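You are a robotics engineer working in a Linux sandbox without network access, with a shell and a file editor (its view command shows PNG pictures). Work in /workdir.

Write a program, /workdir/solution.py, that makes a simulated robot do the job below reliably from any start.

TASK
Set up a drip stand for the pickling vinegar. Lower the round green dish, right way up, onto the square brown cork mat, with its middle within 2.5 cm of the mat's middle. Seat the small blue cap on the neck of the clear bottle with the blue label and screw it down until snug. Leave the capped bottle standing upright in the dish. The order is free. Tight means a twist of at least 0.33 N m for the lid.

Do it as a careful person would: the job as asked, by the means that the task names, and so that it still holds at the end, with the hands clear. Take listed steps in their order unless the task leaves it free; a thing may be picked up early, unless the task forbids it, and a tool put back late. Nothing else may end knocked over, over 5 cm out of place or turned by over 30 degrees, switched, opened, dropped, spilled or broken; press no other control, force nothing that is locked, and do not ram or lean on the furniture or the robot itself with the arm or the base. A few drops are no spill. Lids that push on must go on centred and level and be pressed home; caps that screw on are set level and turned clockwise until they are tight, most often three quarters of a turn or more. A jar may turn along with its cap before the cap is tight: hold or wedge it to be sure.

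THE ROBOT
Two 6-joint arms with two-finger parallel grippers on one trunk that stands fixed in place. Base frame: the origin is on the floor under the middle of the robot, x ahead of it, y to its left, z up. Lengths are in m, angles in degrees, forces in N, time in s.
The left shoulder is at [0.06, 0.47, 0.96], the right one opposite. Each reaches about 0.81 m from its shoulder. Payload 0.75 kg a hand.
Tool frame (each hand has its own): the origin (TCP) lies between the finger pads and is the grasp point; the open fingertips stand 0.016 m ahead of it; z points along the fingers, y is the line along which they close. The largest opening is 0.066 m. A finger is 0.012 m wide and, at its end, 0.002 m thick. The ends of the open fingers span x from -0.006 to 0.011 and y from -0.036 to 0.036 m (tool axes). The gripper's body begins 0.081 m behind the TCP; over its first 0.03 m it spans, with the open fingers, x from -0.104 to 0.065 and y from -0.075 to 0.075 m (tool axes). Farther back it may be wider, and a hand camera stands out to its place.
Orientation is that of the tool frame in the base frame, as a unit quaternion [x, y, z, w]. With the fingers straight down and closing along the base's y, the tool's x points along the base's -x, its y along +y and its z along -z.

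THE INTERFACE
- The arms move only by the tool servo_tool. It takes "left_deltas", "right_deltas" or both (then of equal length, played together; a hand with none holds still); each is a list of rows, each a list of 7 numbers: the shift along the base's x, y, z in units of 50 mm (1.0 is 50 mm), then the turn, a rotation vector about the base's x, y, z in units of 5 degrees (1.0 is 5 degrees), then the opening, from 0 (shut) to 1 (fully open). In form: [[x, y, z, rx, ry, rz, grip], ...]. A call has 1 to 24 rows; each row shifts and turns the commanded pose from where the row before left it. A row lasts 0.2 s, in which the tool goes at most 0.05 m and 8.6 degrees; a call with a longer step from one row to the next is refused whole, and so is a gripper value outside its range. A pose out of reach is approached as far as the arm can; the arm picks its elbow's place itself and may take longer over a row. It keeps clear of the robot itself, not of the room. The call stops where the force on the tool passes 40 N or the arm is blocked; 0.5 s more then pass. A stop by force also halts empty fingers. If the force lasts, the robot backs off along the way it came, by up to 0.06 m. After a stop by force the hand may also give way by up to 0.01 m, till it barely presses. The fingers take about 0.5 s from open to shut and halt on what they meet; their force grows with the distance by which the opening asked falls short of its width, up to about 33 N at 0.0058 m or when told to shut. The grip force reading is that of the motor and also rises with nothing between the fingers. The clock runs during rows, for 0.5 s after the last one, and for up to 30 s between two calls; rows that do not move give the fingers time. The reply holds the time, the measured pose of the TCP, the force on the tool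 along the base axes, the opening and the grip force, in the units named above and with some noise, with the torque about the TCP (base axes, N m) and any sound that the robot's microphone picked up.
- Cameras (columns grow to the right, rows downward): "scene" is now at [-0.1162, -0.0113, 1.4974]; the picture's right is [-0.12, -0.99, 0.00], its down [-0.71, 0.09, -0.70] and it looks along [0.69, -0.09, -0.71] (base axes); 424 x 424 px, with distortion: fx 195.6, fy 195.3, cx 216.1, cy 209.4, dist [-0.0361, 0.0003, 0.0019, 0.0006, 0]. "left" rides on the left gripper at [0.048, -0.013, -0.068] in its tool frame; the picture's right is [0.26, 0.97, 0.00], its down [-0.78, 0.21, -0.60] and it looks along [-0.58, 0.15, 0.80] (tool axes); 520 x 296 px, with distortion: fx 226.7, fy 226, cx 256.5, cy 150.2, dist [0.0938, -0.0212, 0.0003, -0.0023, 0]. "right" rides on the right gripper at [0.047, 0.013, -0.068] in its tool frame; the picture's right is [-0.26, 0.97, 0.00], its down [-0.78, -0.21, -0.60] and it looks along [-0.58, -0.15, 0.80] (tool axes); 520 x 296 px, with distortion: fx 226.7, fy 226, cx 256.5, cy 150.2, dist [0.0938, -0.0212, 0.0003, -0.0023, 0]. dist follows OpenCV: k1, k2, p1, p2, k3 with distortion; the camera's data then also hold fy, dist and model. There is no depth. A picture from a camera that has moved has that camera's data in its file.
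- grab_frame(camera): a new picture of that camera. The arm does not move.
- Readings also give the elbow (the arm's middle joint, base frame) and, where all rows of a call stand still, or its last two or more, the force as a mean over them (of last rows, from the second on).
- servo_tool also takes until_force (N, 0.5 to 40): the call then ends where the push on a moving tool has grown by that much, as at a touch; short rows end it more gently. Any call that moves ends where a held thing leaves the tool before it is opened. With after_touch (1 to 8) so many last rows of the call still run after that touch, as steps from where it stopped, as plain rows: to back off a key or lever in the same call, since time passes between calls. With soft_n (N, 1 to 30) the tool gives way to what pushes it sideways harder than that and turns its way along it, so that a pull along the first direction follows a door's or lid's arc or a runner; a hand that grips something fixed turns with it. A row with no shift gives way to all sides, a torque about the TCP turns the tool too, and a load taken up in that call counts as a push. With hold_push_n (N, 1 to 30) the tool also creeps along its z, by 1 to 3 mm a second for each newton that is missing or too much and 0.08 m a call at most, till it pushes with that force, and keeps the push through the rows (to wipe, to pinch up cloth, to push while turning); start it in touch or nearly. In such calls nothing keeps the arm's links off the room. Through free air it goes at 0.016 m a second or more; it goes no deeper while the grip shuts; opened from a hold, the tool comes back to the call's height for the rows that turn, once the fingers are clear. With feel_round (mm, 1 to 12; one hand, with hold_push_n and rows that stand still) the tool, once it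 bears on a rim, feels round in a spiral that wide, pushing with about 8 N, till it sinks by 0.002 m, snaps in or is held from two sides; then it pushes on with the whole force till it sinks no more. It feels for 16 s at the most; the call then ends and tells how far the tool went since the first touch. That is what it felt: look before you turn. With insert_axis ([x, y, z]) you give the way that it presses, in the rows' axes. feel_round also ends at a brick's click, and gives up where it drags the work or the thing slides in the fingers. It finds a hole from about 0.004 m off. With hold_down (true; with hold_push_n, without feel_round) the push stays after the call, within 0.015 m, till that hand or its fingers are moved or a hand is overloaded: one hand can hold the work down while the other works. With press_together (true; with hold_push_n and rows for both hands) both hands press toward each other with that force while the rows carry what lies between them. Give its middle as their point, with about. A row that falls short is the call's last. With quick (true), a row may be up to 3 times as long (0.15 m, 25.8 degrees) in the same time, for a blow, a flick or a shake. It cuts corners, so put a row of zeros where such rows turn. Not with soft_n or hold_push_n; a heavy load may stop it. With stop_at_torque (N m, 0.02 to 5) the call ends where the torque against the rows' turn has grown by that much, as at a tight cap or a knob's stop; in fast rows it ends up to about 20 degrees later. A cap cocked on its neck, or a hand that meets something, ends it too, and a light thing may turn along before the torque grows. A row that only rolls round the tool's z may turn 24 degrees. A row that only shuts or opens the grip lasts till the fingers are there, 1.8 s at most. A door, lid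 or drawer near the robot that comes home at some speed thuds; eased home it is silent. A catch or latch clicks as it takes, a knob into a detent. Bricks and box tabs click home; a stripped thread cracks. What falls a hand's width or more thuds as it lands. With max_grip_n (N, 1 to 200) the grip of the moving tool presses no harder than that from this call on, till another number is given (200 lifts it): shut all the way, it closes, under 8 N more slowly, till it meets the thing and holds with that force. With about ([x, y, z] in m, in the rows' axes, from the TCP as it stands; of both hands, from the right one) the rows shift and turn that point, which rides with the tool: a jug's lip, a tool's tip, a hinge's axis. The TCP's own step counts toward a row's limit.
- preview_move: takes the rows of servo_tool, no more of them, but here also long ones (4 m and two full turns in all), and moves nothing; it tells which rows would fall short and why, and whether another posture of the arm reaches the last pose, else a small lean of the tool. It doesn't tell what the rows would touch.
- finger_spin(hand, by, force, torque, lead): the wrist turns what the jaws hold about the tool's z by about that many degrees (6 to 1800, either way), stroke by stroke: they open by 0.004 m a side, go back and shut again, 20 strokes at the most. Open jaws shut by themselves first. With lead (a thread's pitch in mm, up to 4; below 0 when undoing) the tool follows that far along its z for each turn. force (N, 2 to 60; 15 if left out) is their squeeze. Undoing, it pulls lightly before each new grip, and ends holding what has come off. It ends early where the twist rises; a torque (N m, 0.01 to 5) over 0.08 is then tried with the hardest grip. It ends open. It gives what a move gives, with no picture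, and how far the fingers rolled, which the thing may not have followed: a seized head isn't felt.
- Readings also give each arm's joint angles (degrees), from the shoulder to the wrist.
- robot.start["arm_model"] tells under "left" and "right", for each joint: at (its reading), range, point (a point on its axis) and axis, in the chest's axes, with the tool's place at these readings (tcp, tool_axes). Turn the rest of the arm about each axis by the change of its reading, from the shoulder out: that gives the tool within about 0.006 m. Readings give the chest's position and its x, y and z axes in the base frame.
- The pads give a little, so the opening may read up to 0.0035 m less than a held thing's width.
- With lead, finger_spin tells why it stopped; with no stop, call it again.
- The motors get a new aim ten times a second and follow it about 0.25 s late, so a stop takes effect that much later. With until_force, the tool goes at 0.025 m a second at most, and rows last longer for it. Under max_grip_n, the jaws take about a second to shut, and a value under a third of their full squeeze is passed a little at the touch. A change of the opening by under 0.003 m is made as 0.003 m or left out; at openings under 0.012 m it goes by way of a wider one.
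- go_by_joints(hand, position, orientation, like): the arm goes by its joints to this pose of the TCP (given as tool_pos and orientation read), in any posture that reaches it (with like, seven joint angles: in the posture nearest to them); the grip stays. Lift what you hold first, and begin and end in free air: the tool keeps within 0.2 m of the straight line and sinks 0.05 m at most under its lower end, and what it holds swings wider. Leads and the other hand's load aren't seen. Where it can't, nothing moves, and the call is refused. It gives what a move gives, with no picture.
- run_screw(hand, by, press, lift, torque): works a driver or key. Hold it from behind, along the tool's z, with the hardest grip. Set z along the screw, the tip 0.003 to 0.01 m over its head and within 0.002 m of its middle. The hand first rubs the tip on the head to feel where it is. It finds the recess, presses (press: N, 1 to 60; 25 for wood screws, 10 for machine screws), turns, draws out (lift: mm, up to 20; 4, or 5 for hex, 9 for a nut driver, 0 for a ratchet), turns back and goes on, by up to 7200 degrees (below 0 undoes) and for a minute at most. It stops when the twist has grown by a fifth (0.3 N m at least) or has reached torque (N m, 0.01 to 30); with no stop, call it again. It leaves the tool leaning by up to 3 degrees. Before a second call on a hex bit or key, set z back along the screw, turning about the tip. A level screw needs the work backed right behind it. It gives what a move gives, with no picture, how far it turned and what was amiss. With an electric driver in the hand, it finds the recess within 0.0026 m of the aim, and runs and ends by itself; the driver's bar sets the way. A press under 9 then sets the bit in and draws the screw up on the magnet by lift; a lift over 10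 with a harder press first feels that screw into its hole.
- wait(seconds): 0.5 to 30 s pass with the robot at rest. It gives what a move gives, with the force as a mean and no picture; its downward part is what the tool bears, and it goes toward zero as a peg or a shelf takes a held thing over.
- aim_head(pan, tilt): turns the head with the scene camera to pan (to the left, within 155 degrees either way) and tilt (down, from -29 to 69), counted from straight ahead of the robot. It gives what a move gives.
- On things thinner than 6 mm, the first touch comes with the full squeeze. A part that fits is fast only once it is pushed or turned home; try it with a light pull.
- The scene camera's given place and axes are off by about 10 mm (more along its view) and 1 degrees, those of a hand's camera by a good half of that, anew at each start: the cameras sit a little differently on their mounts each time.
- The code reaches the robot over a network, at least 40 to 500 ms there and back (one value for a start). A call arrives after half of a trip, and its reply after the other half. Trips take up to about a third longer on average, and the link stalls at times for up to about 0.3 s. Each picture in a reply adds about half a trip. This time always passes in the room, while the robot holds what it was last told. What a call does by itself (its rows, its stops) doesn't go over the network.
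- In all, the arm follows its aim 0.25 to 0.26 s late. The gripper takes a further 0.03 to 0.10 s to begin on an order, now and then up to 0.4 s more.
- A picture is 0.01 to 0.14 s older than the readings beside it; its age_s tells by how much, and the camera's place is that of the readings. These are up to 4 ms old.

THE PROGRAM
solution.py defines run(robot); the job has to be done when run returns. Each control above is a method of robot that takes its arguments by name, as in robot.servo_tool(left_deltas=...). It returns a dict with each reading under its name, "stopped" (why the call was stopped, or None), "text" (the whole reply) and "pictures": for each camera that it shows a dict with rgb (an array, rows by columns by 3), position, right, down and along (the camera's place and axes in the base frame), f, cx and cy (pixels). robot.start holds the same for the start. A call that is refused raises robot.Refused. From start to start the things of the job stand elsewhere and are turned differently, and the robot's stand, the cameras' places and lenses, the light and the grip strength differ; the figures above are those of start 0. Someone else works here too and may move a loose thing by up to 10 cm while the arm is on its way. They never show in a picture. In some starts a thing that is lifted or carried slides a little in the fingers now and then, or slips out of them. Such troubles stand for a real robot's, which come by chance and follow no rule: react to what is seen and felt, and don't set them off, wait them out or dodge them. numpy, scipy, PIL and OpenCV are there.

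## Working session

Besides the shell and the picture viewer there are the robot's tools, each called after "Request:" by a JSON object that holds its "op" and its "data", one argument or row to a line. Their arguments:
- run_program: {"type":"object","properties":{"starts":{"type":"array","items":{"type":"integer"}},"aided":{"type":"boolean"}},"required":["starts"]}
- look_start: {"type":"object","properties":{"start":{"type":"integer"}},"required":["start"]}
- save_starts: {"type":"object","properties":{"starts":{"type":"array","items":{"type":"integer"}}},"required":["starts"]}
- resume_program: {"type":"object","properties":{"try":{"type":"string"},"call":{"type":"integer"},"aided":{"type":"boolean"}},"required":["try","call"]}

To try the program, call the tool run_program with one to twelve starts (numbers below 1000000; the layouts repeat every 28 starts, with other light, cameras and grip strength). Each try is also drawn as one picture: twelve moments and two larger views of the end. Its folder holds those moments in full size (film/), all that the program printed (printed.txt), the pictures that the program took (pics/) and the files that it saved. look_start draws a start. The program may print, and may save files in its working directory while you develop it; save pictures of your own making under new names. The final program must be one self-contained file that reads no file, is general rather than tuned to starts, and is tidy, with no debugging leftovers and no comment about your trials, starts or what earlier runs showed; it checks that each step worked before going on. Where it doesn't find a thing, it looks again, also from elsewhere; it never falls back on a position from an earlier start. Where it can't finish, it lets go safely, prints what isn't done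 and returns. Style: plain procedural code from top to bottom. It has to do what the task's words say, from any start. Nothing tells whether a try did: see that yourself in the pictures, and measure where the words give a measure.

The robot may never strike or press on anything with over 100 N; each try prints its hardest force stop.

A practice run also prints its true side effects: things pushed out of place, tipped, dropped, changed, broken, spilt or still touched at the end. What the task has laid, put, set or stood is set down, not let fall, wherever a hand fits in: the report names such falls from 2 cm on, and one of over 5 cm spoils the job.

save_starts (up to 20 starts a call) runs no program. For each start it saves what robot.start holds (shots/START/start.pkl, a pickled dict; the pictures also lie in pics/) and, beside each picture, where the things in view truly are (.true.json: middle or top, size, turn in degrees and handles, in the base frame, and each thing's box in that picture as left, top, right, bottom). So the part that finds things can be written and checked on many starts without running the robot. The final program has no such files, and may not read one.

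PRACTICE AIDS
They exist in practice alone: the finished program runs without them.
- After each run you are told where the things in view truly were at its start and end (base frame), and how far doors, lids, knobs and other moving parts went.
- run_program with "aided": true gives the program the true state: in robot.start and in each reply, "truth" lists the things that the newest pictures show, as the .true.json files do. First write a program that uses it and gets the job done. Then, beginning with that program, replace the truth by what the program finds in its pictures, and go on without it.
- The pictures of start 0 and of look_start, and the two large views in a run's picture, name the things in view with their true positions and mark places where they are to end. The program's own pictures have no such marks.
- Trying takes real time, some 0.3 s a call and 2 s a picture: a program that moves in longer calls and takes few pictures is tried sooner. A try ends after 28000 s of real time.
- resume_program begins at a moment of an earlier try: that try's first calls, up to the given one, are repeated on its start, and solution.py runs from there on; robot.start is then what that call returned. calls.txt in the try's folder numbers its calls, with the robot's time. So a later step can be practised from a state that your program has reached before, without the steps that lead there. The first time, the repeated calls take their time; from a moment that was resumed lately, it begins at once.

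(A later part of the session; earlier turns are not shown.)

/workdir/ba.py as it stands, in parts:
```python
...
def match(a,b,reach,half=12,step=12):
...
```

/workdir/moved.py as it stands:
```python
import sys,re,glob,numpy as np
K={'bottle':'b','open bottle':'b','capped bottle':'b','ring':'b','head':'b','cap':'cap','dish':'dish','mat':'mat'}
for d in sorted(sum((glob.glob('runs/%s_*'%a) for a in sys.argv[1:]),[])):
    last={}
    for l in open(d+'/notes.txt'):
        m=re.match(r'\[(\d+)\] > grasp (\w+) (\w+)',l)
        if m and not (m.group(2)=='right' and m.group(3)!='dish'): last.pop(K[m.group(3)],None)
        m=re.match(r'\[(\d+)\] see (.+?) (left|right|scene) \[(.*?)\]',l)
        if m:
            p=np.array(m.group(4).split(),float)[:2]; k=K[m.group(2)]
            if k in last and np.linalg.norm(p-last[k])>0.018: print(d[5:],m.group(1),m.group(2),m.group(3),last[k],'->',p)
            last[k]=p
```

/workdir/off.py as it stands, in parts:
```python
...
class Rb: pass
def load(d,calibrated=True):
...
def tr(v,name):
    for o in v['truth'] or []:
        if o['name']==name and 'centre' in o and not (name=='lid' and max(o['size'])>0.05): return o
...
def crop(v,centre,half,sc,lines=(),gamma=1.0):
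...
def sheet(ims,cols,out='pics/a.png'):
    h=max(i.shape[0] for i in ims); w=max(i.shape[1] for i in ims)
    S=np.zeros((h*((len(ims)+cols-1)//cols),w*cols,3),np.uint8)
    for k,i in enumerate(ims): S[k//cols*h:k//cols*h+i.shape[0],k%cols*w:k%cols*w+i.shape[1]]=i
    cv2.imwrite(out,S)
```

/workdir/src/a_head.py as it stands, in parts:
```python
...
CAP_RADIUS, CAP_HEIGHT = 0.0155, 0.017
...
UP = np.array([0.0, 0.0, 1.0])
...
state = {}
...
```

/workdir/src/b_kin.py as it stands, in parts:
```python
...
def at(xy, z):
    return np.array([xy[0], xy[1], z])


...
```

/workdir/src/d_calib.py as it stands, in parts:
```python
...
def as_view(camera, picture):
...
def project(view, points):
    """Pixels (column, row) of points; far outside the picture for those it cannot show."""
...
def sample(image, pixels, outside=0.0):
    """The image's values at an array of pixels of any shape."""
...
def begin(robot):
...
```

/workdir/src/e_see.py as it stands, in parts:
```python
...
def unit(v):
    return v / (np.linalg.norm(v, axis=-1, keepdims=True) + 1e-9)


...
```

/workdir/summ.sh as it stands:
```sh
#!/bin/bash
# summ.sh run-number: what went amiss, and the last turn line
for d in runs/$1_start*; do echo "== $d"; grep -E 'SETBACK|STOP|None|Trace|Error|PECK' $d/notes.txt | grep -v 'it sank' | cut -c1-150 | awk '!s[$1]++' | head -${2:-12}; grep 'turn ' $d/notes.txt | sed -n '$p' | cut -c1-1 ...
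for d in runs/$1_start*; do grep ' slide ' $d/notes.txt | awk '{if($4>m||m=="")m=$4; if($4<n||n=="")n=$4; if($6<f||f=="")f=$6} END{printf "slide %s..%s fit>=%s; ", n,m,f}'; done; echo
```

Request:
{"op": "run_program", "data": {
  "starts": [122,123,125,126,127,129,130,131,132,133,134,135]
}}

```text
start 122: the program ran to its end; ended at 396 s after 239 calls; force stops 0; side effects: none; picture: runs/033_start122/film.png
truly, at the start (base frame, m): nut dish middle [0.409, -0.317, 0.93], turned 129.0 degrees; cork trivet middle [0.351, -0.102, 0.913], turned -79.0 degrees; condiment bottle middle [0.293, 0.152, 1.026], turned -162.0 degrees; nut dish top [0.409, -0.317, 0.914], turned 129.0 degrees; apple ring middle [0.31, -0.58, 0.913], turned -90.0 degrees; apple ring middle [0.385, -0.58, 0.913], turned -90.0 degrees; popping corn cup middle [0.34, 0.65, 0.94], turned -90.0 degrees; apple ring middle [0.46, -0.58, 0.913], turned -90.0 degrees; lid middle [0.37, 0.27, 0.919], turned -90.0 degrees; popper switch middle [0.463, 0.73, 0.954], turned to 0.0 degrees (shut 0.0, open 60.0); lid middle [0.63, -0.547, 0.999], turned -90.0 degrees; popper hood middle [0.548, 0.769, 1.169], turned to -0.0 degrees (shut 0.0, open 100.0); pint canning jar middle [0.6, -0.317, 0.971], turned -90.0 degrees; screw-top jelly jar middle [0.63, -0.547, 0.956], turned -90.0 degrees; hot air popcorn popper middle [0.549, 0.73, 1.02], turned -90.0 degrees; jar cabinet right drawer middle [0.462, 0.424, 0.755], slid to 0.0 (shut 0.0, open 0.368)
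truly, at the end (base frame, m): nut dish middle [0.356, -0.107, 0.936], turned 148.0 degrees; cork trivet middle [0.351, -0.102, 0.913], turned -80.0 degrees; condiment bottle middle [0.36, -0.116, 1.036], turned -169.0 degrees; nut dish top [0.356, -0.107, 0.92], turned 148.0 degrees; apple ring middle [0.31, -0.58, 0.913], turned -90.0 degrees; apple ring middle [0.385, -0.58, 0.913], turned -90.0 degrees; popping corn cup middle [0.34, 0.65, 0.94], turned -90.0 degrees; lid middle [0.36, -0.116, 1.147], turned 130.0 degrees; apple ring middle [0.46, -0.58, 0.913], turned -90.0 degrees; popper hood middle [0.548, 0.769, 1.169], turned to -0.0 degrees (shut 0.0, open 100.0); lid middle [0.63, -0.547, 0.999], turned -90.0 degrees; popper switch middle [0.463, 0.73, 0.954], turned to 0.0 degrees (shut 0.0, open 60.0); pint canning jar middle [0.6, -0.317, 0.971], turned -90.0 degrees; screw-top jelly jar middle [0.63, -0.547, 0.956], turned -90.0 degrees; hot air popcorn popper middle [0.549, 0.73, 1.02], turned -90.0 degrees
truly, parts that move: popper switch turns from 0 (shut) to 60 (open) degrees: 0 at the start, 0 to 0 on the way, 0 at the end; popper hood turns from 0 (shut) to 100 (open) degrees: -0 at the start, -0 to -0 on the way, -0 at the end; jar cabinet right drawer slides from 0 (shut) to 368 (open) mm: 0 at the start, 0 to 0 on the way, 0 at the end; window cabinet right drawer slides from 0 (shut) to 368 (open) mm: 0 at the start, 0 to 0 on the way, 0 at the end; blind slat turns from 0 (shut) to 72 (open) degrees: 0 at the start, 0 to 0 on the way, 0 at the end; blind slat turns from 0 (shut) to 72 (open) degrees: 0 at the start, 0 to 0 on the way, 0 at the end; blind slat turns from 0 (shut) to 72 (open) degrees: 0 at the start, 0 to 0 on the way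, 0 at the end; blind slat turns from 0 (shut) to 72 (open) degrees: 0 at the start, 0 to 0 on the way, 0 at the end
Done: the capped bottle stands in the dish on the mat.

start 123: the program ran to its end; ended at 399 s after 284 calls; force stops 0; side effects: none; picture: runs/033_start123/film.png
truly, at the start (base frame, m): nut dish middle [0.385, -0.248, 0.93], turned -85.0 degrees; cork trivet middle [0.39, -0.025, 0.913], turned -84.0 degrees; condiment bottle middle [0.387, 0.176, 1.026], turned -28.0 degrees; nut dish top [0.385, -0.248, 0.914], turned -85.0 degrees; apple ring middle [0.31, -0.58, 0.913], turned -90.0 degrees; apple ring middle [0.385, -0.58, 0.913], turned -90.0 degrees; popping corn cup middle [0.34, 0.65, 0.94], turned -90.0 degrees; apple ring middle [0.46, -0.58, 0.913], turned -90.0 degrees; lid middle [0.37, 0.27, 0.919], turned -90.0 degrees; popper switch middle [0.463, 0.73, 0.954], turned to 0.0 degrees (shut 0.0, open 60.0); popper hood middle [0.548, 0.769, 1.169], turned to -0.0 degrees (shut 0.0, open 100.0); lid middle [0.671, -0.5, 0.999], turned -90.0 degrees; hot air popcorn popper middle [0.549, 0.73, 1.02], turned -90.0 degrees; screw-top jelly jar middle [0.671, -0.5, 0.956], turned -90.0 degrees; jar cabinet right drawer middle [0.462, 0.424, 0.755], slid to 0.0 (shut 0.0, open 0.368); window cabinet right drawer middle [0.463, -0.534, 0.756], slid to 0.0 (shut 0.0, open 0.368)
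truly, at the end (base frame, m): nut dish middle [0.388, -0.026, 0.936], turned -71.0 degrees; cork trivet middle [0.39, -0.025, 0.913], turned -84.0 degrees; condiment bottle middle [0.384, -0.025, 1.036], turned -42.0 degrees; apple ring middle [0.31, -0.58, 0.913], turned -90.0 degrees; apple ring middle [0.385, -0.58, 0.913], turned -90.0 degrees; popping corn cup middle [0.34, 0.65, 0.94], turned -90.0 degrees; apple ring middle [0.46, -0.58, 0.913], turned -90.0 degrees; popper switch middle [0.463, 0.73, 0.954], turned to 0.0 degrees (shut 0.0, open 60.0); lid middle [0.671, -0.5, 0.999], turned -90.0 degrees; hot air popcorn popper middle [0.549, 0.73, 1.02], turned -90.0 degrees
truly, parts that move: popper switch turns from 0 (shut) to 60 (open) degrees: 0 at the start, 0 to 0 on the way, 0 at the end; popper hood turns from 0 (shut) to 100 (open) degrees: -0 at the start, -0 to -0 on the way, -0 at the end; jar cabinet right drawer slides from 0 (shut) to 368 (open) mm: 0 at the start, 0 to 0 on the way, 0 at the end; window cabinet right drawer slides from 0 (shut) to 368 (open) mm: 0 at the start, 0 to 0 on the way, 0 at the end; blind slat turns from 0 (shut) to 72 (open) degrees: 0 at the start, 0 to 0 on the way, 0 at the end; blind slat turns from 0 (shut) to 72 (open) degrees: 0 at the start, 0 to 0 on the way, 0 at the end; blind slat turns from 0 (shut) to 72 (open) degrees: 0 at the start, 0 to 0 on the way, 0 at the end; blind slat turns from 0 (shut) to 72 (open) degrees: 0 at the start, 0 to 0 on the way, 0 at the end
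Done: the capped bottle stands in the dish on the mat.

start 125: the program ran to its end; ended at 390 s after 305 calls; force stops 0; side effects: none; picture: runs/033_start125/film.png
truly, at the start (base frame, m): nut dish middle [0.363, -0.313, 0.93], turned 80.0 degrees; cork trivet middle [0.444, -0.02, 0.913], turned -90.0 degrees; condiment bottle middle [0.345, 0.185, 1.026], turned -29.0 degrees; nut dish top [0.363, -0.313, 0.914], turned 80.0 degrees; apple ring middle [0.31, -0.58, 0.913], turned -90.0 degrees; apple ring middle [0.385, -0.58, 0.913], turned -90.0 degrees; popping corn cup middle [0.34, 0.65, 0.94], turned -90.0 degrees; apple ring middle [0.46, -0.58, 0.913], turned -90.0 degrees; lid middle [0.37, 0.27, 0.919], turned -90.0 degrees; popper switch middle [0.463, 0.73, 0.954], turned to 0.0 degrees (shut 0.0, open 60.0); popper hood middle [0.548, 0.769, 1.169], turned to -0.0 degrees (shut 0.0, open 100.0); hot air popcorn popper middle [0.549, 0.73, 1.02], turned -90.0 degrees; lid middle [0.674, -0.5, 0.999], turned -90.0 degrees; screw-top jelly jar middle [0.674, -0.5, 0.956], turned -90.0 degrees; jar cabinet right drawer middle [0.462, 0.424, 0.755], slid to 0.0 (shut 0.0, open 0.368); window cabinet right drawer middle [0.463, -0.534, 0.756], slid to 0.0 (shut 0.0, open 0.368)
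truly, at the end (base frame, m): nut dish middle [0.44, -0.021, 0.936], turned 104.0 degrees; cork trivet middle [0.444, -0.02, 0.913], turned -90.0 degrees; condiment bottle middle [0.44, -0.023, 1.036], turned -42.0 degrees; nut dish top [0.44, -0.021, 0.92], turned 104.0 degrees; apple ring middle [0.31, -0.58, 0.913], turned -90.0 degrees; apple ring middle [0.385, -0.58, 0.913], turned -90.0 degrees; popping corn cup middle [0.34, 0.65, 0.94], turned -90.0 degrees; apple ring middle [0.46, -0.58, 0.913], turned -90.0 degrees; popper hood middle [0.548, 0.769, 1.169], turned to -0.0 degrees (shut 0.0, open 100.0); popper switch middle [0.463, 0.73, 0.954], turned to 0.0 degrees (shut 0.0, open 60.0); hot air popcorn popper middle [0.549, 0.73, 1.02], turned -90.0 degrees; lid middle [0.674, -0.5, 0.999], turned -90.0 degrees
truly, parts that move: popper switch turns from 0 (shut) to 60 (open) degrees: 0 at the start, 0 to 0 on the way, 0 at the end; popper hood turns from 0 (shut) to 100 (open) degrees: -0 at the start, -0 to -0 on the way, -0 at the end; jar cabinet right drawer slides from 0 (shut) to 368 (open) mm: 0 at the start, 0 to 0 on the way, 0 at the end; window cabinet right drawer slides from 0 (shut) to 368 (open) mm: 0 at the start, 0 to 0 on the way, 0 at the end; blind slat turns from 0 (shut) to 72 (open) degrees: 0 at the start, 0 to 0 on the way, 0 at the end; blind slat turns from 0 (shut) to 72 (open) degrees: 0 at the start, 0 to 0 on the way, 0 at the end; blind slat turns from 0 (shut) to 72 (open) degrees: 0 at the start, 0 to 0 on the way, 0 at the end; blind slat turns from 0 (shut) to 72 (open) degrees: 0 at the start, 0 to 0 on the way, 0 at the end
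Done: the capped bottle stands in the dish on the mat.

start 126: the program ran to its end; ended at 520 s after 325 calls; force stops 0; side effects: none; picture: runs/033_start126/film.png
truly, at the start (base frame, m): nut dish middle [0.54, -0.202, 0.93], turned 165.0 degrees; cork trivet middle [0.473, 0.001, 0.913], turned -86.0 degrees; condiment bottle middle [0.599, 0.233, 1.026], turned 104.0 degrees; nut dish top [0.54, -0.202, 0.914], turned 165.0 degrees; apple ring middle [0.41, -0.58, 0.913], turned -90.0 degrees; popping corn cup middle [0.44, 0.65, 0.94], turned -90.0 degrees; apple ring middle [0.485, -0.58, 0.913], turned -90.0 degrees; lid middle [0.47, 0.27, 0.919], turned -90.0 degrees; apple ring middle [0.56, -0.58, 0.913], turned -90.0 degrees; popper switch middle [0.563, 0.73, 0.954], turned to 0.0 degrees (shut 0.0, open 60.0)
truly, at the end (base frame, m): nut dish middle [0.473, -0.005, 0.936], turned 176.0 degrees; cork trivet middle [0.473, 0.001, 0.913], turned -86.0 degrees; condiment bottle middle [0.467, -0.007, 1.036], turned 64.0 degrees; apple ring middle [0.41, -0.58, 0.913], turned -90.0 degrees; popping corn cup middle [0.44, 0.65, 0.94], turned -90.0 degrees; apple ring middle [0.485, -0.58, 0.913], turned -90.0 degrees; apple ring middle [0.56, -0.58, 0.913], turned -90.0 degrees
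truly, parts that move: popper switch turns from 0 (shut) to 60 (open) degrees: 0 at the start, 0 to 0 on the way, 0 at the end; jar cabinet right drawer slides from 0 (shut) to 368 (open) mm: 0 at the start, 0 to 0 on the way, 0 at the end; window cabinet right drawer slides from 0 (shut) to 368 (open) mm: 0 at the start, 0 to 0 on the way, 0 at the end; popper hood turns from 0 (shut) to 100 (open) degrees: -0 at the start, -0 to -0 on the way, -0 at the end; window cabinet left drawer slides from 0 (shut) to 368 (open) mm: 0 at the start, 0 to 0 on the way, 0 at the end
Done: the capped bottle stands in the dish on the mat.

start 127: the program ran to its end; ended at 353 s after 279 calls; force stops 0; side effects: none; picture: runs/033_start127/film.png
truly, at the start (base frame, m): nut dish middle [0.315, -0.236, 0.93], turned -92.0 degrees; cork trivet middle [0.427, -0.065, 0.913], turned -88.0 degrees; condiment bottle middle [0.405, 0.13, 1.026], turned -19.0 degrees; nut dish top [0.315, -0.236, 0.914], turned -92.0 degrees; apple ring middle [0.31, -0.58, 0.913], turned -90.0 degrees; apple ring middle [0.385, -0.58, 0.913], turned -90.0 degrees; popping corn cup middle [0.34, 0.65, 0.94], turned -90.0 degrees; apple ring middle [0.46, -0.58, 0.913], turned -90.0 degrees; lid middle [0.37, 0.27, 0.919], turned -90.0 degrees; popper switch middle [0.463, 0.73, 0.954], turned to 0.0 degrees (shut 0.0, open 60.0); lid middle [0.63, -0.545, 0.999], turned -90.0 degrees; popper hood middle [0.548, 0.769, 1.169], turned to -0.0 degrees (shut 0.0, open 100.0); pint canning jar middle [0.6, -0.315, 0.971], turned -90.0 degrees; screw-top jelly jar middle [0.63, -0.545, 0.956], turned -90.0 degrees; hot air popcorn popper middle [0.549, 0.73, 1.02], turned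 -90.0 degrees; jar cabinet right drawer middle [0.462, 0.424, 0.755], slid to 0.0 (shut 0.0, open 0.368)
truly, at the end (base frame, m): nut dish middle [0.423, -0.063, 0.936], turned -82.0 degrees; cork trivet middle [0.427, -0.065, 0.913], turned -88.0 degrees; condiment bottle middle [0.424, -0.061, 1.036], turned -43.0 degrees; nut dish top [0.423, -0.063, 0.92], turned -82.0 degrees; apple ring middle [0.31, -0.58, 0.913], turned -90.0 degrees; apple ring middle [0.385, -0.58, 0.913], turned -90.0 degrees; popping corn cup middle [0.34, 0.65, 0.94], turned -90.0 degrees; apple ring middle [0.46, -0.58, 0.913], turned -90.0 degrees; popper hood middle [0.548, 0.769, 1.169], turned to -0.0 degrees (shut 0.0, open 100.0); lid middle [0.63, -0.545, 0.999], turned -90.0 degrees; popper switch middle [0.463, 0.73, 0.954], turned to 0.0 degrees (shut 0.0, open 60.0); pint canning jar middle [0.6, -0.315, 0.971], turned -90.0 degrees; screw-top jelly jar middle [0.63, -0.545, 0.956], turned -90.0 degrees; lid middle [0.424, -0.061, 1.148], turned 67.0 degrees; hot air popcorn popper middle [0.549, 0.73, 1.02], turned -90.0 degrees
truly, parts that move: popper switch turns from 0 (shut) to 60 (open) degrees: 0 at the start, 0 to 0 on the way, 0 at the end; popper hood turns from 0 (shut) to 100 (open) degrees: -0 at the start, -0 to -0 on the way, -0 at the end; jar cabinet right drawer slides from 0 (shut) to 368 (open) mm: 0 at the start, 0 to 0 on the way, 0 at the end; blind slat turns from 0 (shut) to 72 (open) degrees: 0 at the start, 0 to 0 on the way, 0 at the end; blind slat turns from 0 (shut) to 72 (open) degrees: 0 at the start, 0 to 0 on the way, 0 at the end; blind slat turns from 0 (shut) to 72 (open) degrees: 0 at the start, 0 to 0 on the way, 0 at the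 end; blind slat turns from 0 (shut) to 72 (open) degrees: 0 at the start, 0 to 0 on the way, 0 at the end; blind slat turns from 0 (shut) to 72 (open) degrees: 0 at the start, 0 to 0 on the way, 0 at the end
Done: the capped bottle stands in the dish on the mat.

start 129: the program ran to its end; ended at 394 s after 328 calls; force stops 0; side effects: none; picture: runs/033_start129/film.png
truly, at the start (base frame, m): nut dish middle [0.45, -0.262, 0.93], turned -139.0 degrees; cork trivet middle [0.419, 0.007, 0.913], turned -94.0 degrees; condiment bottle middle [0.346, 0.167, 1.026], turned 141.0 degrees; nut dish top [0.45, -0.262, 0.914], turned -139.0 degrees; popping corn cup middle [0.39, 0.6, 0.94], turned -90.0 degrees; apple ring middle [0.36, -0.63, 0.913], turned -90.0 degrees; apple ring middle [0.435, -0.63, 0.913], turned -90.0 degrees; apple ring middle [0.51, -0.63, 0.913], turned -90.0 degrees; popper switch middle [0.513, 0.68, 0.954], turned to 0.0 degrees (shut 0.0, open 60.0); lid middle [0.42, 0.22, 0.919], turned -90.0 degrees; popper hood middle [0.598, 0.719, 1.169], turned to -0.0 degrees (shut 0.0, open 100.0); hot air popcorn popper middle [0.599, 0.68, 1.02], turned -90.0 degrees; lid middle [0.68, -0.518, 0.999], turned -90.0 degrees; screw-top jelly jar middle [0.68, -0.518, 0.956], turned -90.0 degrees; pint canning jar middle [0.65, -0.288, 0.971], turned -90.0 degrees
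truly, at the end (base frame, m): nut dish middle [0.417, 0.008, 0.936], turned -109.0 degrees; cork trivet middle [0.419, 0.007, 0.913], turned -94.0 degrees; condiment bottle middle [0.424, 0.004, 1.036], turned 132.0 degrees; nut dish top [0.417, 0.008, 0.92], turned -109.0 degrees; popping corn cup middle [0.39, 0.6, 0.94], turned -90.0 degrees; apple ring middle [0.36, -0.63, 0.913], turned -90.0 degrees; apple ring middle [0.435, -0.63, 0.913], turned -90.0 degrees; popper hood middle [0.598, 0.719, 1.169], turned to -0.0 degrees (shut 0.0, open 100.0); popper switch middle [0.513, 0.68, 0.954], turned to 0.0 degrees (shut 0.0, open 60.0); apple ring middle [0.51, -0.63, 0.913], turned -90.0 degrees; hot air popcorn popper middle [0.599, 0.68, 1.02], turned -90.0 degrees
truly, parts that move: popper switch turns from 0 (shut) to 60 (open) degrees: 0 at the start, 0 to 0 on the way, 0 at the end; popper hood turns from 0 (shut) to 100 (open) degrees: -0 at the start, -0 to -0 on the way, -0 at the end; jar cabinet right drawer slides from 0 (shut) to 368 (open) mm: 0 at the start, 0 to 0 on the way, 0 at the end; window cabinet right drawer slides from 0 (shut) to 368 (open) mm: 0 at the start, 0 to 0 on the way, 0 at the end; window cabinet left drawer slides from 0 (shut) to 368 (open) mm: 0 at the start, 0 to 0 on the way, 0 at the end
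Done: the capped bottle stands in the dish on the mat.

start 130: the program ran to its end; ended at 499 s after 321 calls; force stops 0; side effects: none; picture: runs/033_start130/film.png
truly, at the start (base frame, m): nut dish middle [0.396, -0.248, 0.93], turned 126.0 degrees; cork trivet middle [0.406, -0.011, 0.913], turned -3.0 degrees; condiment bottle middle [0.382, 0.192, 1.026], turned -76.0 degrees; nut dish top [0.396, -0.248, 0.914], turned 126.0 degrees; apple ring middle [0.36, -0.58, 0.913], turned -90.0 degrees; popping corn cup middle [0.39, 0.65, 0.94], turned -90.0 degrees; apple ring middle [0.435, -0.58, 0.913], turned -90.0 degrees; lid middle [0.42, 0.27, 0.919], turned -90.0 degrees; apple ring middle [0.51, -0.58, 0.913], turned -90.0 degrees; lid middle [0.625, -0.5, 0.999], turned -90.0 degrees; screw-top jelly jar middle [0.625, -0.5, 0.956], turned -90.0 degrees; popper switch middle [0.513, 0.73, 0.954], turned to 0.0 degrees (shut 0.0, open 60.0); pint canning jar middle [0.595, -0.27, 0.971], turned -90.0 degrees; popper hood middle [0.598, 0.769, 1.169], turned to -0.0 degrees (shut 0.0, open 100.0); hot air popcorn popper middle [0.599, 0.73, 1.02], turned -90.0 degrees
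truly, at the end (base frame, m): nut dish middle [0.407, -0.011, 0.936], turned 143.0 degrees; cork trivet middle [0.406, -0.011, 0.913], turned -3.0 degrees; condiment bottle middle [0.405, -0.01, 1.036], turned -100.0 degrees; apple ring middle [0.36, -0.58, 0.913], turned -90.0 degrees; popping corn cup middle [0.39, 0.65, 0.94], turned -90.0 degrees; apple ring middle [0.435, -0.58, 0.913], turned -90.0 degrees; apple ring middle [0.51, -0.58, 0.913], turned -90.0 degrees; lid middle [0.625, -0.5, 0.999], turned -90.0 degrees; popper hood middle [0.598, 0.769, 1.169], turned to -0.0 degrees (shut 0.0, open 100.0); screw-top jelly jar middle [0.625, -0.5, 0.956], turned -90.0 degrees; popper switch middle [0.513, 0.73, 0.954], turned to 0.0 degrees (shut 0.0, open 60.0); pint canning jar middle [0.595, -0.27, 0.971], turned -90.0 degrees
truly, parts that move: popper switch turns from 0 (shut) to 60 (open) degrees: 0 at the start, 0 to 0 on the way, 0 at the end; popper hood turns from 0 (shut) to 100 (open) degrees: -0 at the start, -0 to -0 on the way, -0 at the end; jar cabinet right drawer slides from 0 (shut) to 368 (open) mm: 0 at the start, 0 to 0 on the way, 0 at the end; window cabinet left drawer slides from 0 (shut) to 368 (open) mm: 0 at the start, 0 to 0 on the way, 0 at the end; window cabinet right drawer slides from 0 (shut) to 368 (open) mm: 0 at the start, 0 to 0 on the way, 0 at the end
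Done: the capped bottle stands in the dish on the mat.

start 131: the program ran to its end; ended at 350 s after 282 calls; force stops 0; side effects: none; picture: runs/033_start131/film.png
truly, at the start (base frame, m): nut dish middle [0.313, -0.328, 0.93], turned 169.0 degrees; cork trivet middle [0.404, -0.066, 0.913], turned -83.0 degrees; condiment bottle middle [0.294, 0.146, 1.026], turned 151.0 degrees; nut dish top [0.313, -0.328, 0.914], turned 169.0 degrees; apple ring middle [0.31, -0.58, 0.913], turned -90.0 degrees; apple ring middle [0.385, -0.58, 0.913], turned -90.0 degrees; popping corn cup middle [0.34, 0.65, 0.94], turned -90.0 degrees; apple ring middle [0.46, -0.58, 0.913], turned -90.0 degrees; lid middle [0.37, 0.27, 0.919], turned -90.0 degrees; popper switch middle [0.463, 0.73, 0.954], turned to 0.0 degrees (shut 0.0, open 60.0); lid middle [0.63, -0.561, 0.999], turned -90.0 degrees; pint canning jar middle [0.6, -0.331, 0.971], turned -90.0 degrees; popper hood middle [0.548, 0.769, 1.169], turned to -0.0 degrees (shut 0.0, open 100.0); screw-top jelly jar middle [0.63, -0.561, 0.956], turned -90.0 degrees; hot air popcorn popper middle [0.549, 0.73, 1.02], turned -90.0 degrees; jar cabinet right drawer middle [0.462, 0.424, 0.755], slid to 0.0 (shut 0.0, open 0.368)
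truly, at the end (base frame, m): nut dish middle [0.41, -0.075, 0.936], turned 176.0 degrees; cork trivet middle [0.404, -0.066, 0.913], turned -83.0 degrees; condiment bottle middle [0.406, -0.073, 1.036], turned 139.0 degrees; apple ring middle [0.31, -0.58, 0.913], turned -90.0 degrees; apple ring middle [0.385, -0.58, 0.913], turned -90.0 degrees; popping corn cup middle [0.34, 0.65, 0.94], turned -90.0 degrees; apple ring middle [0.46, -0.58, 0.913], turned -90.0 degrees; lid middle [0.63, -0.561, 0.999], turned -90.0 degrees; popper switch middle [0.463, 0.73, 0.954], turned to 0.0 degrees (shut 0.0, open 60.0); lid middle [0.406, -0.073, 1.148], turned 51.0 degrees; pint canning jar middle [0.6, -0.331, 0.971], turned -90.0 degrees; hot air popcorn popper middle [0.549, 0.73, 1.02], turned -90.0 degrees; screw-top jelly jar middle [0.63, -0.561, 0.956], turned -90.0 degrees
truly, parts that move: popper switch turns from 0 (shut) to 60 (open) degrees: 0 at the start, 0 to 0 on the way, 0 at the end; popper hood turns from 0 (shut) to 100 (open) degrees: -0 at the start, -0 to -0 on the way, -0 at the end; jar cabinet right drawer slides from 0 (shut) to 368 (open) mm: 0 at the start, 0 to 0 on the way, 0 at the end; blind slat turns from 0 (shut) to 72 (open) degrees: 0 at the start, 0 to 0 on the way, 0 at the end; blind slat turns from 0 (shut) to 72 (open) degrees: 0 at the start, 0 to 0 on the way, 0 at the end; blind slat turns from 0 (shut) to 72 (open) degrees: 0 at the start, 0 to 0 on the way, 0 at the end; blind slat turns from 0 (shut) to 72 (open) degrees: 0 at the start, 0 to 0 on the way, 0 at the end; blind slat turns from 0 (shut) to 72 (open) degrees: 0 at the start, 0 to 0 on the way, 0 at the end
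Done: the capped bottle stands in the dish on the mat.

start 132: the program ran to its end; ended at 547 s after 448 calls; force stops 0; side effects: none; picture: runs/033_start132/film.png
truly, at the start (base frame, m): nut dish middle [0.337, -0.312, 0.93], turned -42.0 degrees; cork trivet middle [0.344, -0.105, 0.913], turned -82.0 degrees; condiment bottle middle [0.397, 0.093, 1.026], turned -151.0 degrees; nut dish top [0.337, -0.312, 0.914], turned -42.0 degrees; popping corn cup middle [0.34, 0.6, 0.94], turned -90.0 degrees; apple ring middle [0.31, -0.63, 0.913], turned -90.0 degrees; apple ring middle [0.385, -0.63, 0.913], turned -90.0 degrees; lid middle [0.574, -0.55, 0.999], turned -90.0 degrees; apple ring middle [0.46, -0.63, 0.913], turned -90.0 degrees; popper switch middle [0.463, 0.68, 0.954], turned to 0.0 degrees (shut 0.0, open 60.0); pint canning jar middle [0.544, -0.32, 0.971], turned -90.0 degrees; lid middle [0.37, 0.22, 0.919], turned -90.0 degrees; popper hood middle [0.548, 0.719, 1.169], turned to -0.0 degrees (shut 0.0, open 100.0); screw-top jelly jar middle [0.574, -0.55, 0.956], turned -90.0 degrees; hot air popcorn popper middle [0.549, 0.68, 1.02], turned -90.0 degrees; jar cabinet right drawer middle [0.462, 0.374, 0.755], slid to 0.0 (shut 0.0, open 0.368)
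truly, at the end (base frame, m): nut dish middle [0.347, -0.113, 0.936], turned -31.0 degrees; cork trivet middle [0.345, -0.104, 0.913], turned -82.0 degrees; condiment bottle middle [0.347, -0.114, 1.036], turned -172.0 degrees; popping corn cup middle [0.34, 0.6, 0.94], turned -90.0 degrees; apple ring middle [0.31, -0.63, 0.913], turned -90.0 degrees; popper hood middle [0.548, 0.719, 1.169], turned to -0.0 degrees (shut 0.0, open 100.0); apple ring middle [0.385, -0.63, 0.913], turned -90.0 degrees; lid middle [0.574, -0.55, 0.999], turned -90.0 degrees; lid middle [0.347, -0.114, 1.147], turned 144.0 degrees; apple ring middle [0.46, -0.63, 0.913], turned -90.0 degrees; popper switch middle [0.463, 0.68, 0.954], turned to 0.0 degrees (shut 0.0, open 60.0); pint canning jar middle [0.544, -0.32, 0.971], turned -90.0 degrees; screw-top jelly jar middle [0.574, -0.55, 0.956], turned -90.0 degrees; hot air popcorn popper middle [0.549, 0.68, 1.02], turned -90.0 degrees
truly, parts that move: popper switch turns from 0 (shut) to 60 (open) degrees: 0 at the start, 0 to 0 on the way, 0 at the end; popper hood turns from 0 (shut) to 100 (open) degrees: -0 at the start, -0 to -0 on the way, -0 at the end; jar cabinet right drawer slides from 0 (shut) to 368 (open) mm: 0 at the start, 0 to 0 on the way, 0 at the end; blind slat turns from 0 (shut) to 72 (open) degrees: 0 at the start, 0 to 0 on the way, 0 at the end; blind slat turns from 0 (shut) to 72 (open) degrees: 0 at the start, 0 to 0 on the way, 0 at the end; blind slat turns from 0 (shut) to 72 (open) degrees: 0 at the start, 0 to 0 on the way, 0 at the end; blind slat turns from 0 (shut) to 72 (open) degrees: 0 at the start, 0 to 0 on the way, 0 at the end; blind slat turns from 0 (shut) to 72 (open) degrees: 0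 at the start, 0 to 0 on the way, 0 at the end
Setback: the bottle has slid in the left hand.
Done: the capped bottle stands in the dish on the mat.

start 133: the program ran to its end; ended at 484 s after 356 calls; force stops 0; side effects: none; picture: runs/033_start133/film.png
truly, at the start (base frame, m): nut dish middle [0.376, -0.373, 0.93], turned 149.0 degrees; cork trivet middle [0.378, -0.162, 0.913], turned 88.0 degrees; condiment bottle middle [0.461, 0.04, 1.026], turned -117.0 degrees; nut dish top [0.376, -0.373, 0.914], turned 149.0 degrees; popping corn cup middle [0.34, 0.55, 0.94], turned -90.0 degrees; popper switch middle [0.463, 0.63, 0.954], turned to 0.0 degrees (shut 0.0, open 60.0); popper hood middle [0.548, 0.669, 1.169], turned to -0.0 degrees (shut 0.0, open 100.0); apple ring middle [0.31, -0.68, 0.913], turned -90.0 degrees; apple ring middle [0.385, -0.68, 0.913], turned -90.0 degrees; hot air popcorn popper middle [0.549, 0.63, 1.02], turned -90.0 degrees; pint canning jar middle [0.575, -0.37, 0.971], turned -90.0 degrees; apple ring middle [0.46, -0.68, 0.913], turned -90.0 degrees; lid middle [0.605, -0.6, 0.999], turned -90.0 degrees; lid middle [0.37, 0.17, 0.919], turned -90.0 degrees; screw-top jelly jar middle [0.605, -0.6, 0.956], turned -90.0 degrees
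truly, at the end (base frame, m): nut dish middle [0.382, -0.165, 0.936], turned -178.0 degrees; cork trivet middle [0.379, -0.162, 0.913], turned 88.0 degrees; condiment bottle middle [0.38, -0.165, 1.036], turned -136.0 degrees; nut dish top [0.382, -0.165, 0.92], turned -178.0 degrees; popping corn cup middle [0.34, 0.55, 0.94], turned -90.0 degrees; popper hood middle [0.548, 0.669, 1.169], turned to -0.0 degrees (shut 0.0, open 100.0); lid middle [0.38, -0.165, 1.148], turned 129.0 degrees; popper switch middle [0.463, 0.63, 0.954], turned to 0.0 degrees (shut 0.0, open 60.0); apple ring middle [0.31, -0.68, 0.913], turned -90.0 degrees; hot air popcorn popper middle [0.549, 0.63, 1.02], turned -90.0 degrees; apple ring middle [0.385, -0.68, 0.913], turned -90.0 degrees; pint canning jar middle [0.575, -0.37, 0.971], turned -90.0 degrees; lid middle [0.605, -0.6, 0.999], turned -90.0 degrees; apple ring middle [0.46, -0.68, 0.913], turned -90.0 degrees; screw-top jelly jar middle [0.605, -0.6, 0.956], turned -90.0 degrees
truly, parts that move: popper switch turns from 0 (shut) to 60 (open) degrees: 0 at the start, 0 to 0 on the way, 0 at the end; popper hood turns from 0 (shut) to 100 (open) degrees: -0 at the start, -0 to -0 on the way, -0 at the end; blind slat turns from 0 (shut) to 72 (open) degrees: 0 at the start, 0 to 0 on the way, 0 at the end; blind slat turns from 0 (shut) to 72 (open) degrees: 0 at the start, 0 to 0 on the way, 0 at the end; blind slat turns from 0 (shut) to 72 (open) degrees: 0 at the start, 0 to 0 on the way, 0 at the end; blind slat turns from 0 (shut) to 72 (open) degrees: 0 at the start, 0 to 0 on the way, 0 at the end; jar cabinet right drawer slides from 0 (shut) to 368 (open) mm: 0 at the start, 0 to 0 on the way, 0 at the end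; window cabinet left drawer slides from 0 (shut) to 368 (open) mm: 0 at the start, 0 to 0 on the way, 0 at the end
Setback: the dish is not where it was.
Done: the capped bottle stands in the dish on the mat.

start 134: the program ran to its end; ended at 420 s after 311 calls; force stops 0; side effects: none; picture: runs/033_start134/film.png
truly, at the start (base frame, m): nut dish middle [0.409, -0.293, 0.93], turned 159.0 degrees; cork trivet middle [0.407, 0.024, 0.913], turned 91.0 degrees; condiment bottle middle [0.404, 0.198, 1.026], turned 88.0 degrees; nut dish top [0.409, -0.293, 0.914], turned 159.0 degrees; apple ring middle [0.31, -0.58, 0.913], turned -90.0 degrees; apple ring middle [0.385, -0.58, 0.913], turned -90.0 degrees; popping corn cup middle [0.34, 0.65, 0.94], turned -90.0 degrees; apple ring middle [0.46, -0.58, 0.913], turned -90.0 degrees; lid middle [0.37, 0.27, 0.919], turned -90.0 degrees; lid middle [0.63, -0.449, 0.999], turned -90.0 degrees; popper switch middle [0.463, 0.73, 0.954], turned to 0.0 degrees (shut 0.0, open 60.0); popper hood middle [0.548, 0.769, 1.169], turned to -0.0 degrees (shut 0.0, open 100.0); screw-top jelly jar middle [0.63, -0.449, 0.956], turned -90.0 degrees; hot air popcorn popper middle [0.549, 0.73, 1.02], turned -90.0 degrees; jar cabinet right drawer middle [0.462, 0.424, 0.755], slid to 0.0 (shut 0.0, open 0.368); window cabinet right drawer middle [0.463, -0.534, 0.756], slid to 0.0 (shut 0.0, open 0.368)
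truly, at the end (base frame, m): nut dish middle [0.402, 0.026, 0.936], turned -179.0 degrees; cork trivet middle [0.407, 0.024, 0.913], turned 91.0 degrees; condiment bottle middle [0.405, 0.023, 1.036], turned 78.0 degrees; nut dish top [0.402, 0.026, 0.92], turned -179.0 degrees; popping corn cup middle [0.34, 0.65, 0.94], turned -90.0 degrees; apple ring middle [0.31, -0.58, 0.913], turned -90.0 degrees; apple ring middle [0.385, -0.58, 0.913], turned -90.0 degrees; apple ring middle [0.46, -0.58, 0.913], turned -90.0 degrees; popper hood middle [0.548, 0.769, 1.169], turned to -0.0 degrees (shut 0.0, open 100.0); popper switch middle [0.463, 0.73, 0.954], turned to 0.0 degrees (shut 0.0, open 60.0); lid middle [0.63, -0.449, 0.999], turned -90.0 degrees; hot air popcorn popper middle [0.549, 0.73, 1.02], turned -90.0 degrees; screw-top jelly jar middle [0.63, -0.449, 0.956], turned -90.0 degrees
truly, parts that move: popper switch turns from 0 (shut) to 60 (open) degrees: 0 at the start, 0 to 0 on the way, 0 at the end; popper hood turns from 0 (shut) to 100 (open) degrees: -0 at the start, -0 to -0 on the way, -0 at the end; jar cabinet right drawer slides from 0 (shut) to 368 (open) mm: 0 at the start, 0 to 0 on the way, 0 at the end; window cabinet right drawer slides from 0 (shut) to 368 (open) mm: 0 at the start, 0 to 0 on the way, 0 at the end; blind slat turns from 0 (shut) to 72 (open) degrees: 0 at the start, 0 to 0 on the way, 0 at the end; blind slat turns from 0 (shut) to 72 (open) degrees: 0 at the start, 0 to 0 on the way, 0 at the end; blind slat turns from 0 (shut) to 72 (open) degrees: 0 at the start, 0 to 0 on the way, 0 at the end; blind slat turns from 0 (shut) to 72 (open) degrees: 0 at the start, 0 to 0 on the way, 0 at the end
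Done: the capped bottle stands in the dish on the mat.

start 135: the program ran to its end; ended at 451 s after 294 calls; force stops 0; side effects: none; picture: runs/033_start135/film.png
truly, at the start (base frame, m): nut dish middle [0.49, -0.226, 0.93], turned 142.0 degrees; cork trivet middle [0.425, 0.03, 0.913], turned 173.0 degrees; condiment bottle middle [0.486, 0.22, 1.026], turned -177.0 degrees; nut dish top [0.49, -0.226, 0.914], turned 142.0 degrees; apple ring middle [0.36, -0.53, 0.913], turned -90.0 degrees; apple ring middle [0.435, -0.53, 0.913], turned -90.0 degrees; lid middle [0.42, 0.32, 0.919], turned -90.0 degrees; apple ring middle [0.51, -0.53, 0.913], turned -90.0 degrees; popping corn cup middle [0.39, 0.7, 0.94], turned -90.0 degrees; popper switch middle [0.513, 0.78, 0.954], turned to 0.0 degrees (shut 0.0, open 60.0); lid middle [0.709, -0.45, 0.999], turned -90.0 degrees
truly, at the end (base frame, m): nut dish middle [0.432, 0.023, 0.936], turned 144.0 degrees; cork trivet middle [0.426, 0.031, 0.913], turned 173.0 degrees; condiment bottle middle [0.429, 0.024, 1.036], turned 162.0 degrees; apple ring middle [0.36, -0.53, 0.913], turned -90.0 degrees; apple ring middle [0.435, -0.53, 0.913], turned -90.0 degrees; popping corn cup middle [0.39, 0.7, 0.94], turned -90.0 degrees; apple ring middle [0.51, -0.53, 0.913], turned -90.0 degrees
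truly, parts that move: popper switch turns from 0 (shut) to 60 (open) degrees: 0 at the start, 0 to 0 on the way, 0 at the end; jar cabinet right drawer slides from 0 (shut) to 368 (open) mm: 0 at the start, 0 to 0 on the way, 0 at the end; window cabinet right drawer slides from 0 (shut) to 368 (open) mm: 0 at the start, 0 to 0 on the way, 0 at the end; dehydrator top tray slides from 0 (shut) to 190 (open) mm: 0 at the start, 0 to 0 on the way, 0 at the end; dehydrator middle tray slides from 0 (shut) to 190 (open) mm: 0 at the start, 0 to 0 on the way, 0 at the end; window cabinet left drawer slides from 0 (shut) to 368 (open) mm: 0 at the start, 0 to 0 on the way, 0 at the end
Done: the capped bottle stands in the dish on the mat.
```

```bash
cd /workdir; cp -r src src_033; ./summ.sh 033 7 2>&1 | grep -v "out of reach" | cut -c1-110 | awk '/^==/{printf "\n%s ", $2} /PECK/{printf "P"} /SETB|None|STOP/{printf " {%s} ", substr($0,1,90)} /turn /{printf " turn %s tw %s z %s", $3,$5,$9} /^slide/{print}'; echo; python3 moved.py 033; cat runs/03[13]_*/notes.txt | grep -E "see (dish|capped bottle) (left|right)" | sed 's/.*see \([a-z ]*\) \(left\|right\).*fit /\1 /' | sort | uniq -c | awk '{printf "%s%s:%s ", $2, $NF, $1}'
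```

```text
runs/033_start122 P turn 282.0 tw 0.57 z 1.1502
runs/033_start123 P {[280] see capped bottle scene None fit 0.39}  turn 278.0 tw 0.60 z 1.1490
runs/033_start125 P {[301] see capped bottle scene None fit 0.44}  turn 268.0 tw 0.66 z 1.1495
runs/033_start126 P {[321] see capped bottle scene None fit 0.35}  turn 280.0 tw 0.65 z 1.1483
runs/033_start127 P {[275] see capped bottle scene None fit 0.32}  turn 276.0 tw 0.61 z 1.1495
runs/033_start129  {[31] see cap scene None fit 0.18}  {[35] see cap left None fit 0.00}  {[39] see cap right None fit 0.00} P turn 282.0 tw 0.67 z 1.1495
runs/033_start130 P turn 280.0 tw 0.65 z 1.1508
runs/033_start131 P {[278] see capped bottle scene None fit 0.43}  turn 272.0 tw 0.59 z 1.1477
runs/033_start132  {[90] !! SETBACK in carry_bottle the bottle has slid in the left hand} PPPPPP turn 270.0 tw 0.64 z 1.1483
runs/033_start133 P {[242] see dish right None fit 0.17}  turn 282.0 tw 0.61 z 1.1480
runs/033_start134 PP turn 264.0 tw 0.63 z 1.1496
runs/033_start135 P turn 280.0 tw 0.59 z 1.1484slide 0.0..0.2 fit>=0.37; slide 0.0..0.0 fit>=0.45; slide 0.0..0.2 fit>=0.42; slide 0.0..0.2 fit>=0.44; slide 

033_start133 250 dish scene [ 0.3787 -0.3686] -> [ 0.3876 -0.4406]
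033_start134 215 dish right [ 0.4019 -0.2945] -> [ 0.3512 -0.2222]
033_start135 199 dish right [ 0.4842 -0.2231] -> [ 0.4125 -0.1837]
capped0.50:1 capped0.54:1 capped0.55:2 capped0.64:1 capped0.65:1 capped0.70:1 capped0.71:1 dish0.17:1 dish0.24:2 dish0.25:1 dish0.26:2 dish0.27:3 dish0.28:3 dish0.29:1 dish0.30:1 dish0.31:4 dish0.33:1 dish0.34:5 dish0.35:1 dish0.36:2 dish0.40:1 
```

```bash
cd /workdir; grep 'turn ' runs/028_start23/notes.txt | cut -c1-140 | tail -22
```

```text
[227] turn 210.0 tw 0.04 rise -0.01 z 1.1510 0.0302 0.0461 rel 24.0 byaw 170.0 tilt 1 1 z 1.138 1.027
[229] turn 216.0 tw 0.04 rise -0.03 z 1.1510 0.0302 0.0461 rel 31.0 byaw 170.0 tilt 1 1 z 1.138 1.027
[231] turn 222.0 tw 0.02 rise -0.06 z 1.1510 0.0302 0.0461 rel 37.0 byaw 170.0 tilt 1 1 z 1.138 1.027
[233] turn 228.0 tw 0.07 rise -0.05 z 1.1509 0.0302 0.0461 rel 43.0 byaw 170.0 tilt 1 1 z 1.138 1.027
[235] turn 234.0 tw 0.07 rise -0.04 z 1.1508 0.0302 0.0461 rel 49.0 byaw 170.0 tilt 1 1 z 1.138 1.027
[237] turn 240.0 tw 0.08 rise -0.02 z 1.1507 0.0302 0.0461 rel 55.0 byaw 170.0 tilt 0 1 z 1.138 1.027
[239] turn 246.0 tw 0.21 rise 0.03 z 1.1508 0.0302 0.0461 rel 61.0 byaw 170.0 tilt 0 1 z 1.138 1.027
[241] turn 252.0 tw 0.36 rise 0.12 z 1.1508 0.0302 0.0459 rel 66.0 byaw 170.0 tilt 0 1 z 1.138 1.027
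[243] turn 254.0 tw 0.34 rise 0.21 z 1.1507 0.0302 0.0459 rel 68.0 byaw 170.0 tilt 0 1 z 1.138 1.027
[245] turn 256.0 tw 0.46 rise 0.29 z 1.1506 0.0302 0.0459 rel 69.0 byaw 170.0 tilt 0 1 z 1.138 1.027
[247] turn 258.0 tw 0.41 rise 0.31 z 1.1507 0.0302 0.0459 rel 71.0 byaw 170.0 tilt 0 1 z 1.138 1.027
[249] turn 260.0 tw 0.47 rise 0.35 z 1.1507 0.0302 0.0459 rel 73.0 byaw 170.0 tilt 1 1 z 1.138 1.027
[251] turn 262.0 tw 0.59 rise 0.40 z 1.1506 0.0302 0.0459 rel 75.0 byaw 170.0 tilt 1 1 z 1.138 1.027
[253] turn 264.0 tw 0.60 rise 0.46 z 1.1506 0.0302 0.0459 rel 76.0 byaw 170.0 tilt 0 1 z 1.138 1.027
[255] turn 266.0 tw 0.59 rise 0.50 z 1.1506 0.0302 0.0459 rel 78.0 byaw 170.0 tilt 0 0 z 1.138 1.027
```

```bash
cd /workdir && cat > t66.py <<'E'
from off import *
ims=[]
for d,calls in (('runs/032_start7',[37,45,71,79]),('runs/032_start16',[79,87,113,120]),('runs/032_start12',[84,91])):
    L,V=load(d)
    for v in V:
        if v['call'] in calls:
            c=np.array(tr(v,'lid')['centre']); ims.append(crop(v,c,60,3))
sheet(ims,4,'pics/b.png')
E
python3 t66.py
```

```text
(no output)
```

View /workdir/pics/b.png

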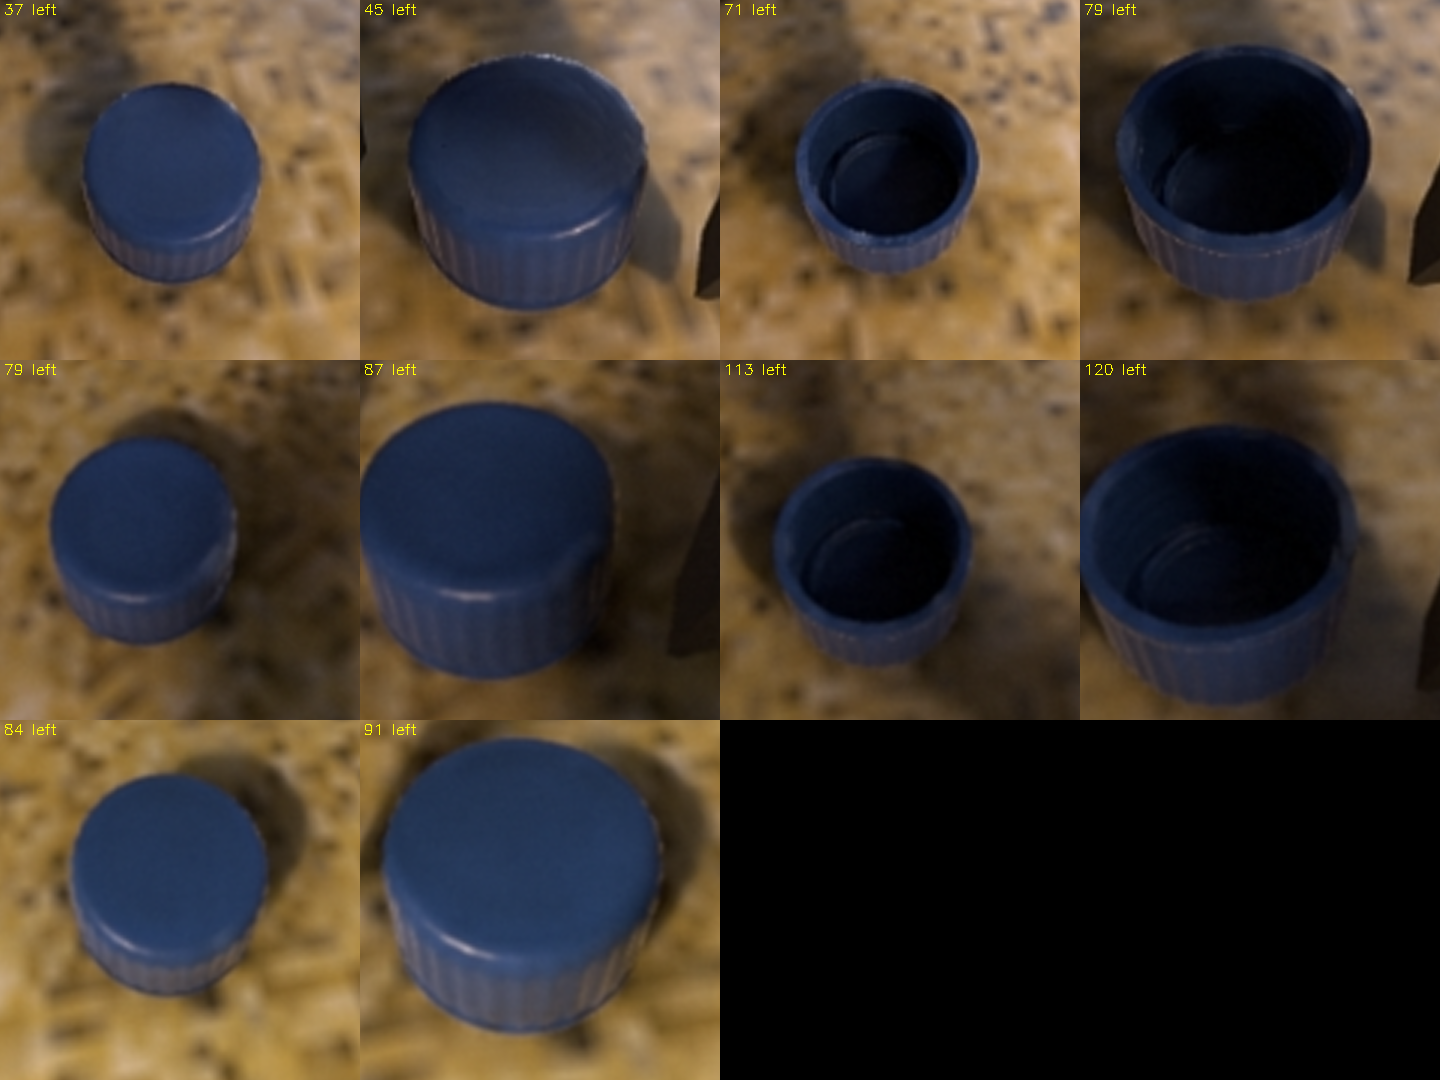

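```bash
cd /workdir && cat > t67.py <<'E'
from off import *
import re
out=[]
for d in sorted(glob.glob('runs/029_*')+glob.glob('runs/03[123]_*')):
    L=pickle.load(open(d+'/log.pkl','rb')); s=pickle.load(open(d+'/state.pkl','rb')); rb=Rb(); rb.start=L[0][2]; begin(rb); state['offsets']=s['offsets']; state['mounts']=s['mounts']
    N=open(d+'/notes.txt').read().split('\n'); first=False
    for l in N:
        m=re.match(r'\[(\d+)\] see cap left \[(.*?)\]',l)
        if m: cap=np.array(m.group(2).split(),float); first=True
        m=re.match(r'\[(\d+)\]\s+slide cap',l)
        if m and first:
            first=False; k=int(m.group(1)); state['reply']=[r for n,kw,r in L[:k+1] if 'left_tool_pos' in r][-1]
            view=as_view('left',L[k][2]['pictures']['left'])
            near = unit(at(view["place"] - cap, 0.0)); steps=np.linspace(0.0,1.0,9)[:,None]
            top = cap + UP * CAP_HEIGHT + near * 0.008*steps
            wall = cap + near * CAP_RADIUS + UP * (0.004+0.008*steps)
            a,b=(np.median(sample(view["rgb"], project(view, p))[:, 2]) for p in (top, wall))
            out.append((round(a/b,2),d[5:],k,a,b))
out.sort(); print(len(out)); print(*out[:7],sep='\n'); print(out[-1])
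E
python3 t67.py
```

```text
50
(np.float64(0.05), '032_start16', 122, np.float64(3.0), np.float64(63.0))
(np.float64(0.05), '032_start7', 81, np.float64(4.0), np.float64(80.0))
(np.float64(0.34), '029_start108', 133, np.float64(35.0), np.float64(103.0))
(np.float64(0.43), '033_start123', 93, np.float64(43.0), np.float64(101.0))
(np.float64(0.45), '031_start121', 135, np.float64(48.0), np.float64(107.0))
(np.float64(0.45), '033_start122', 46, np.float64(51.0), np.float64(113.0))
(np.float64(0.59), '032_start7', 47, np.float64(47.0), np.float64(80.0))
(np.float64(2.92), '031_start136', 49, np.float64(35.0), np.float64(12.0))
```

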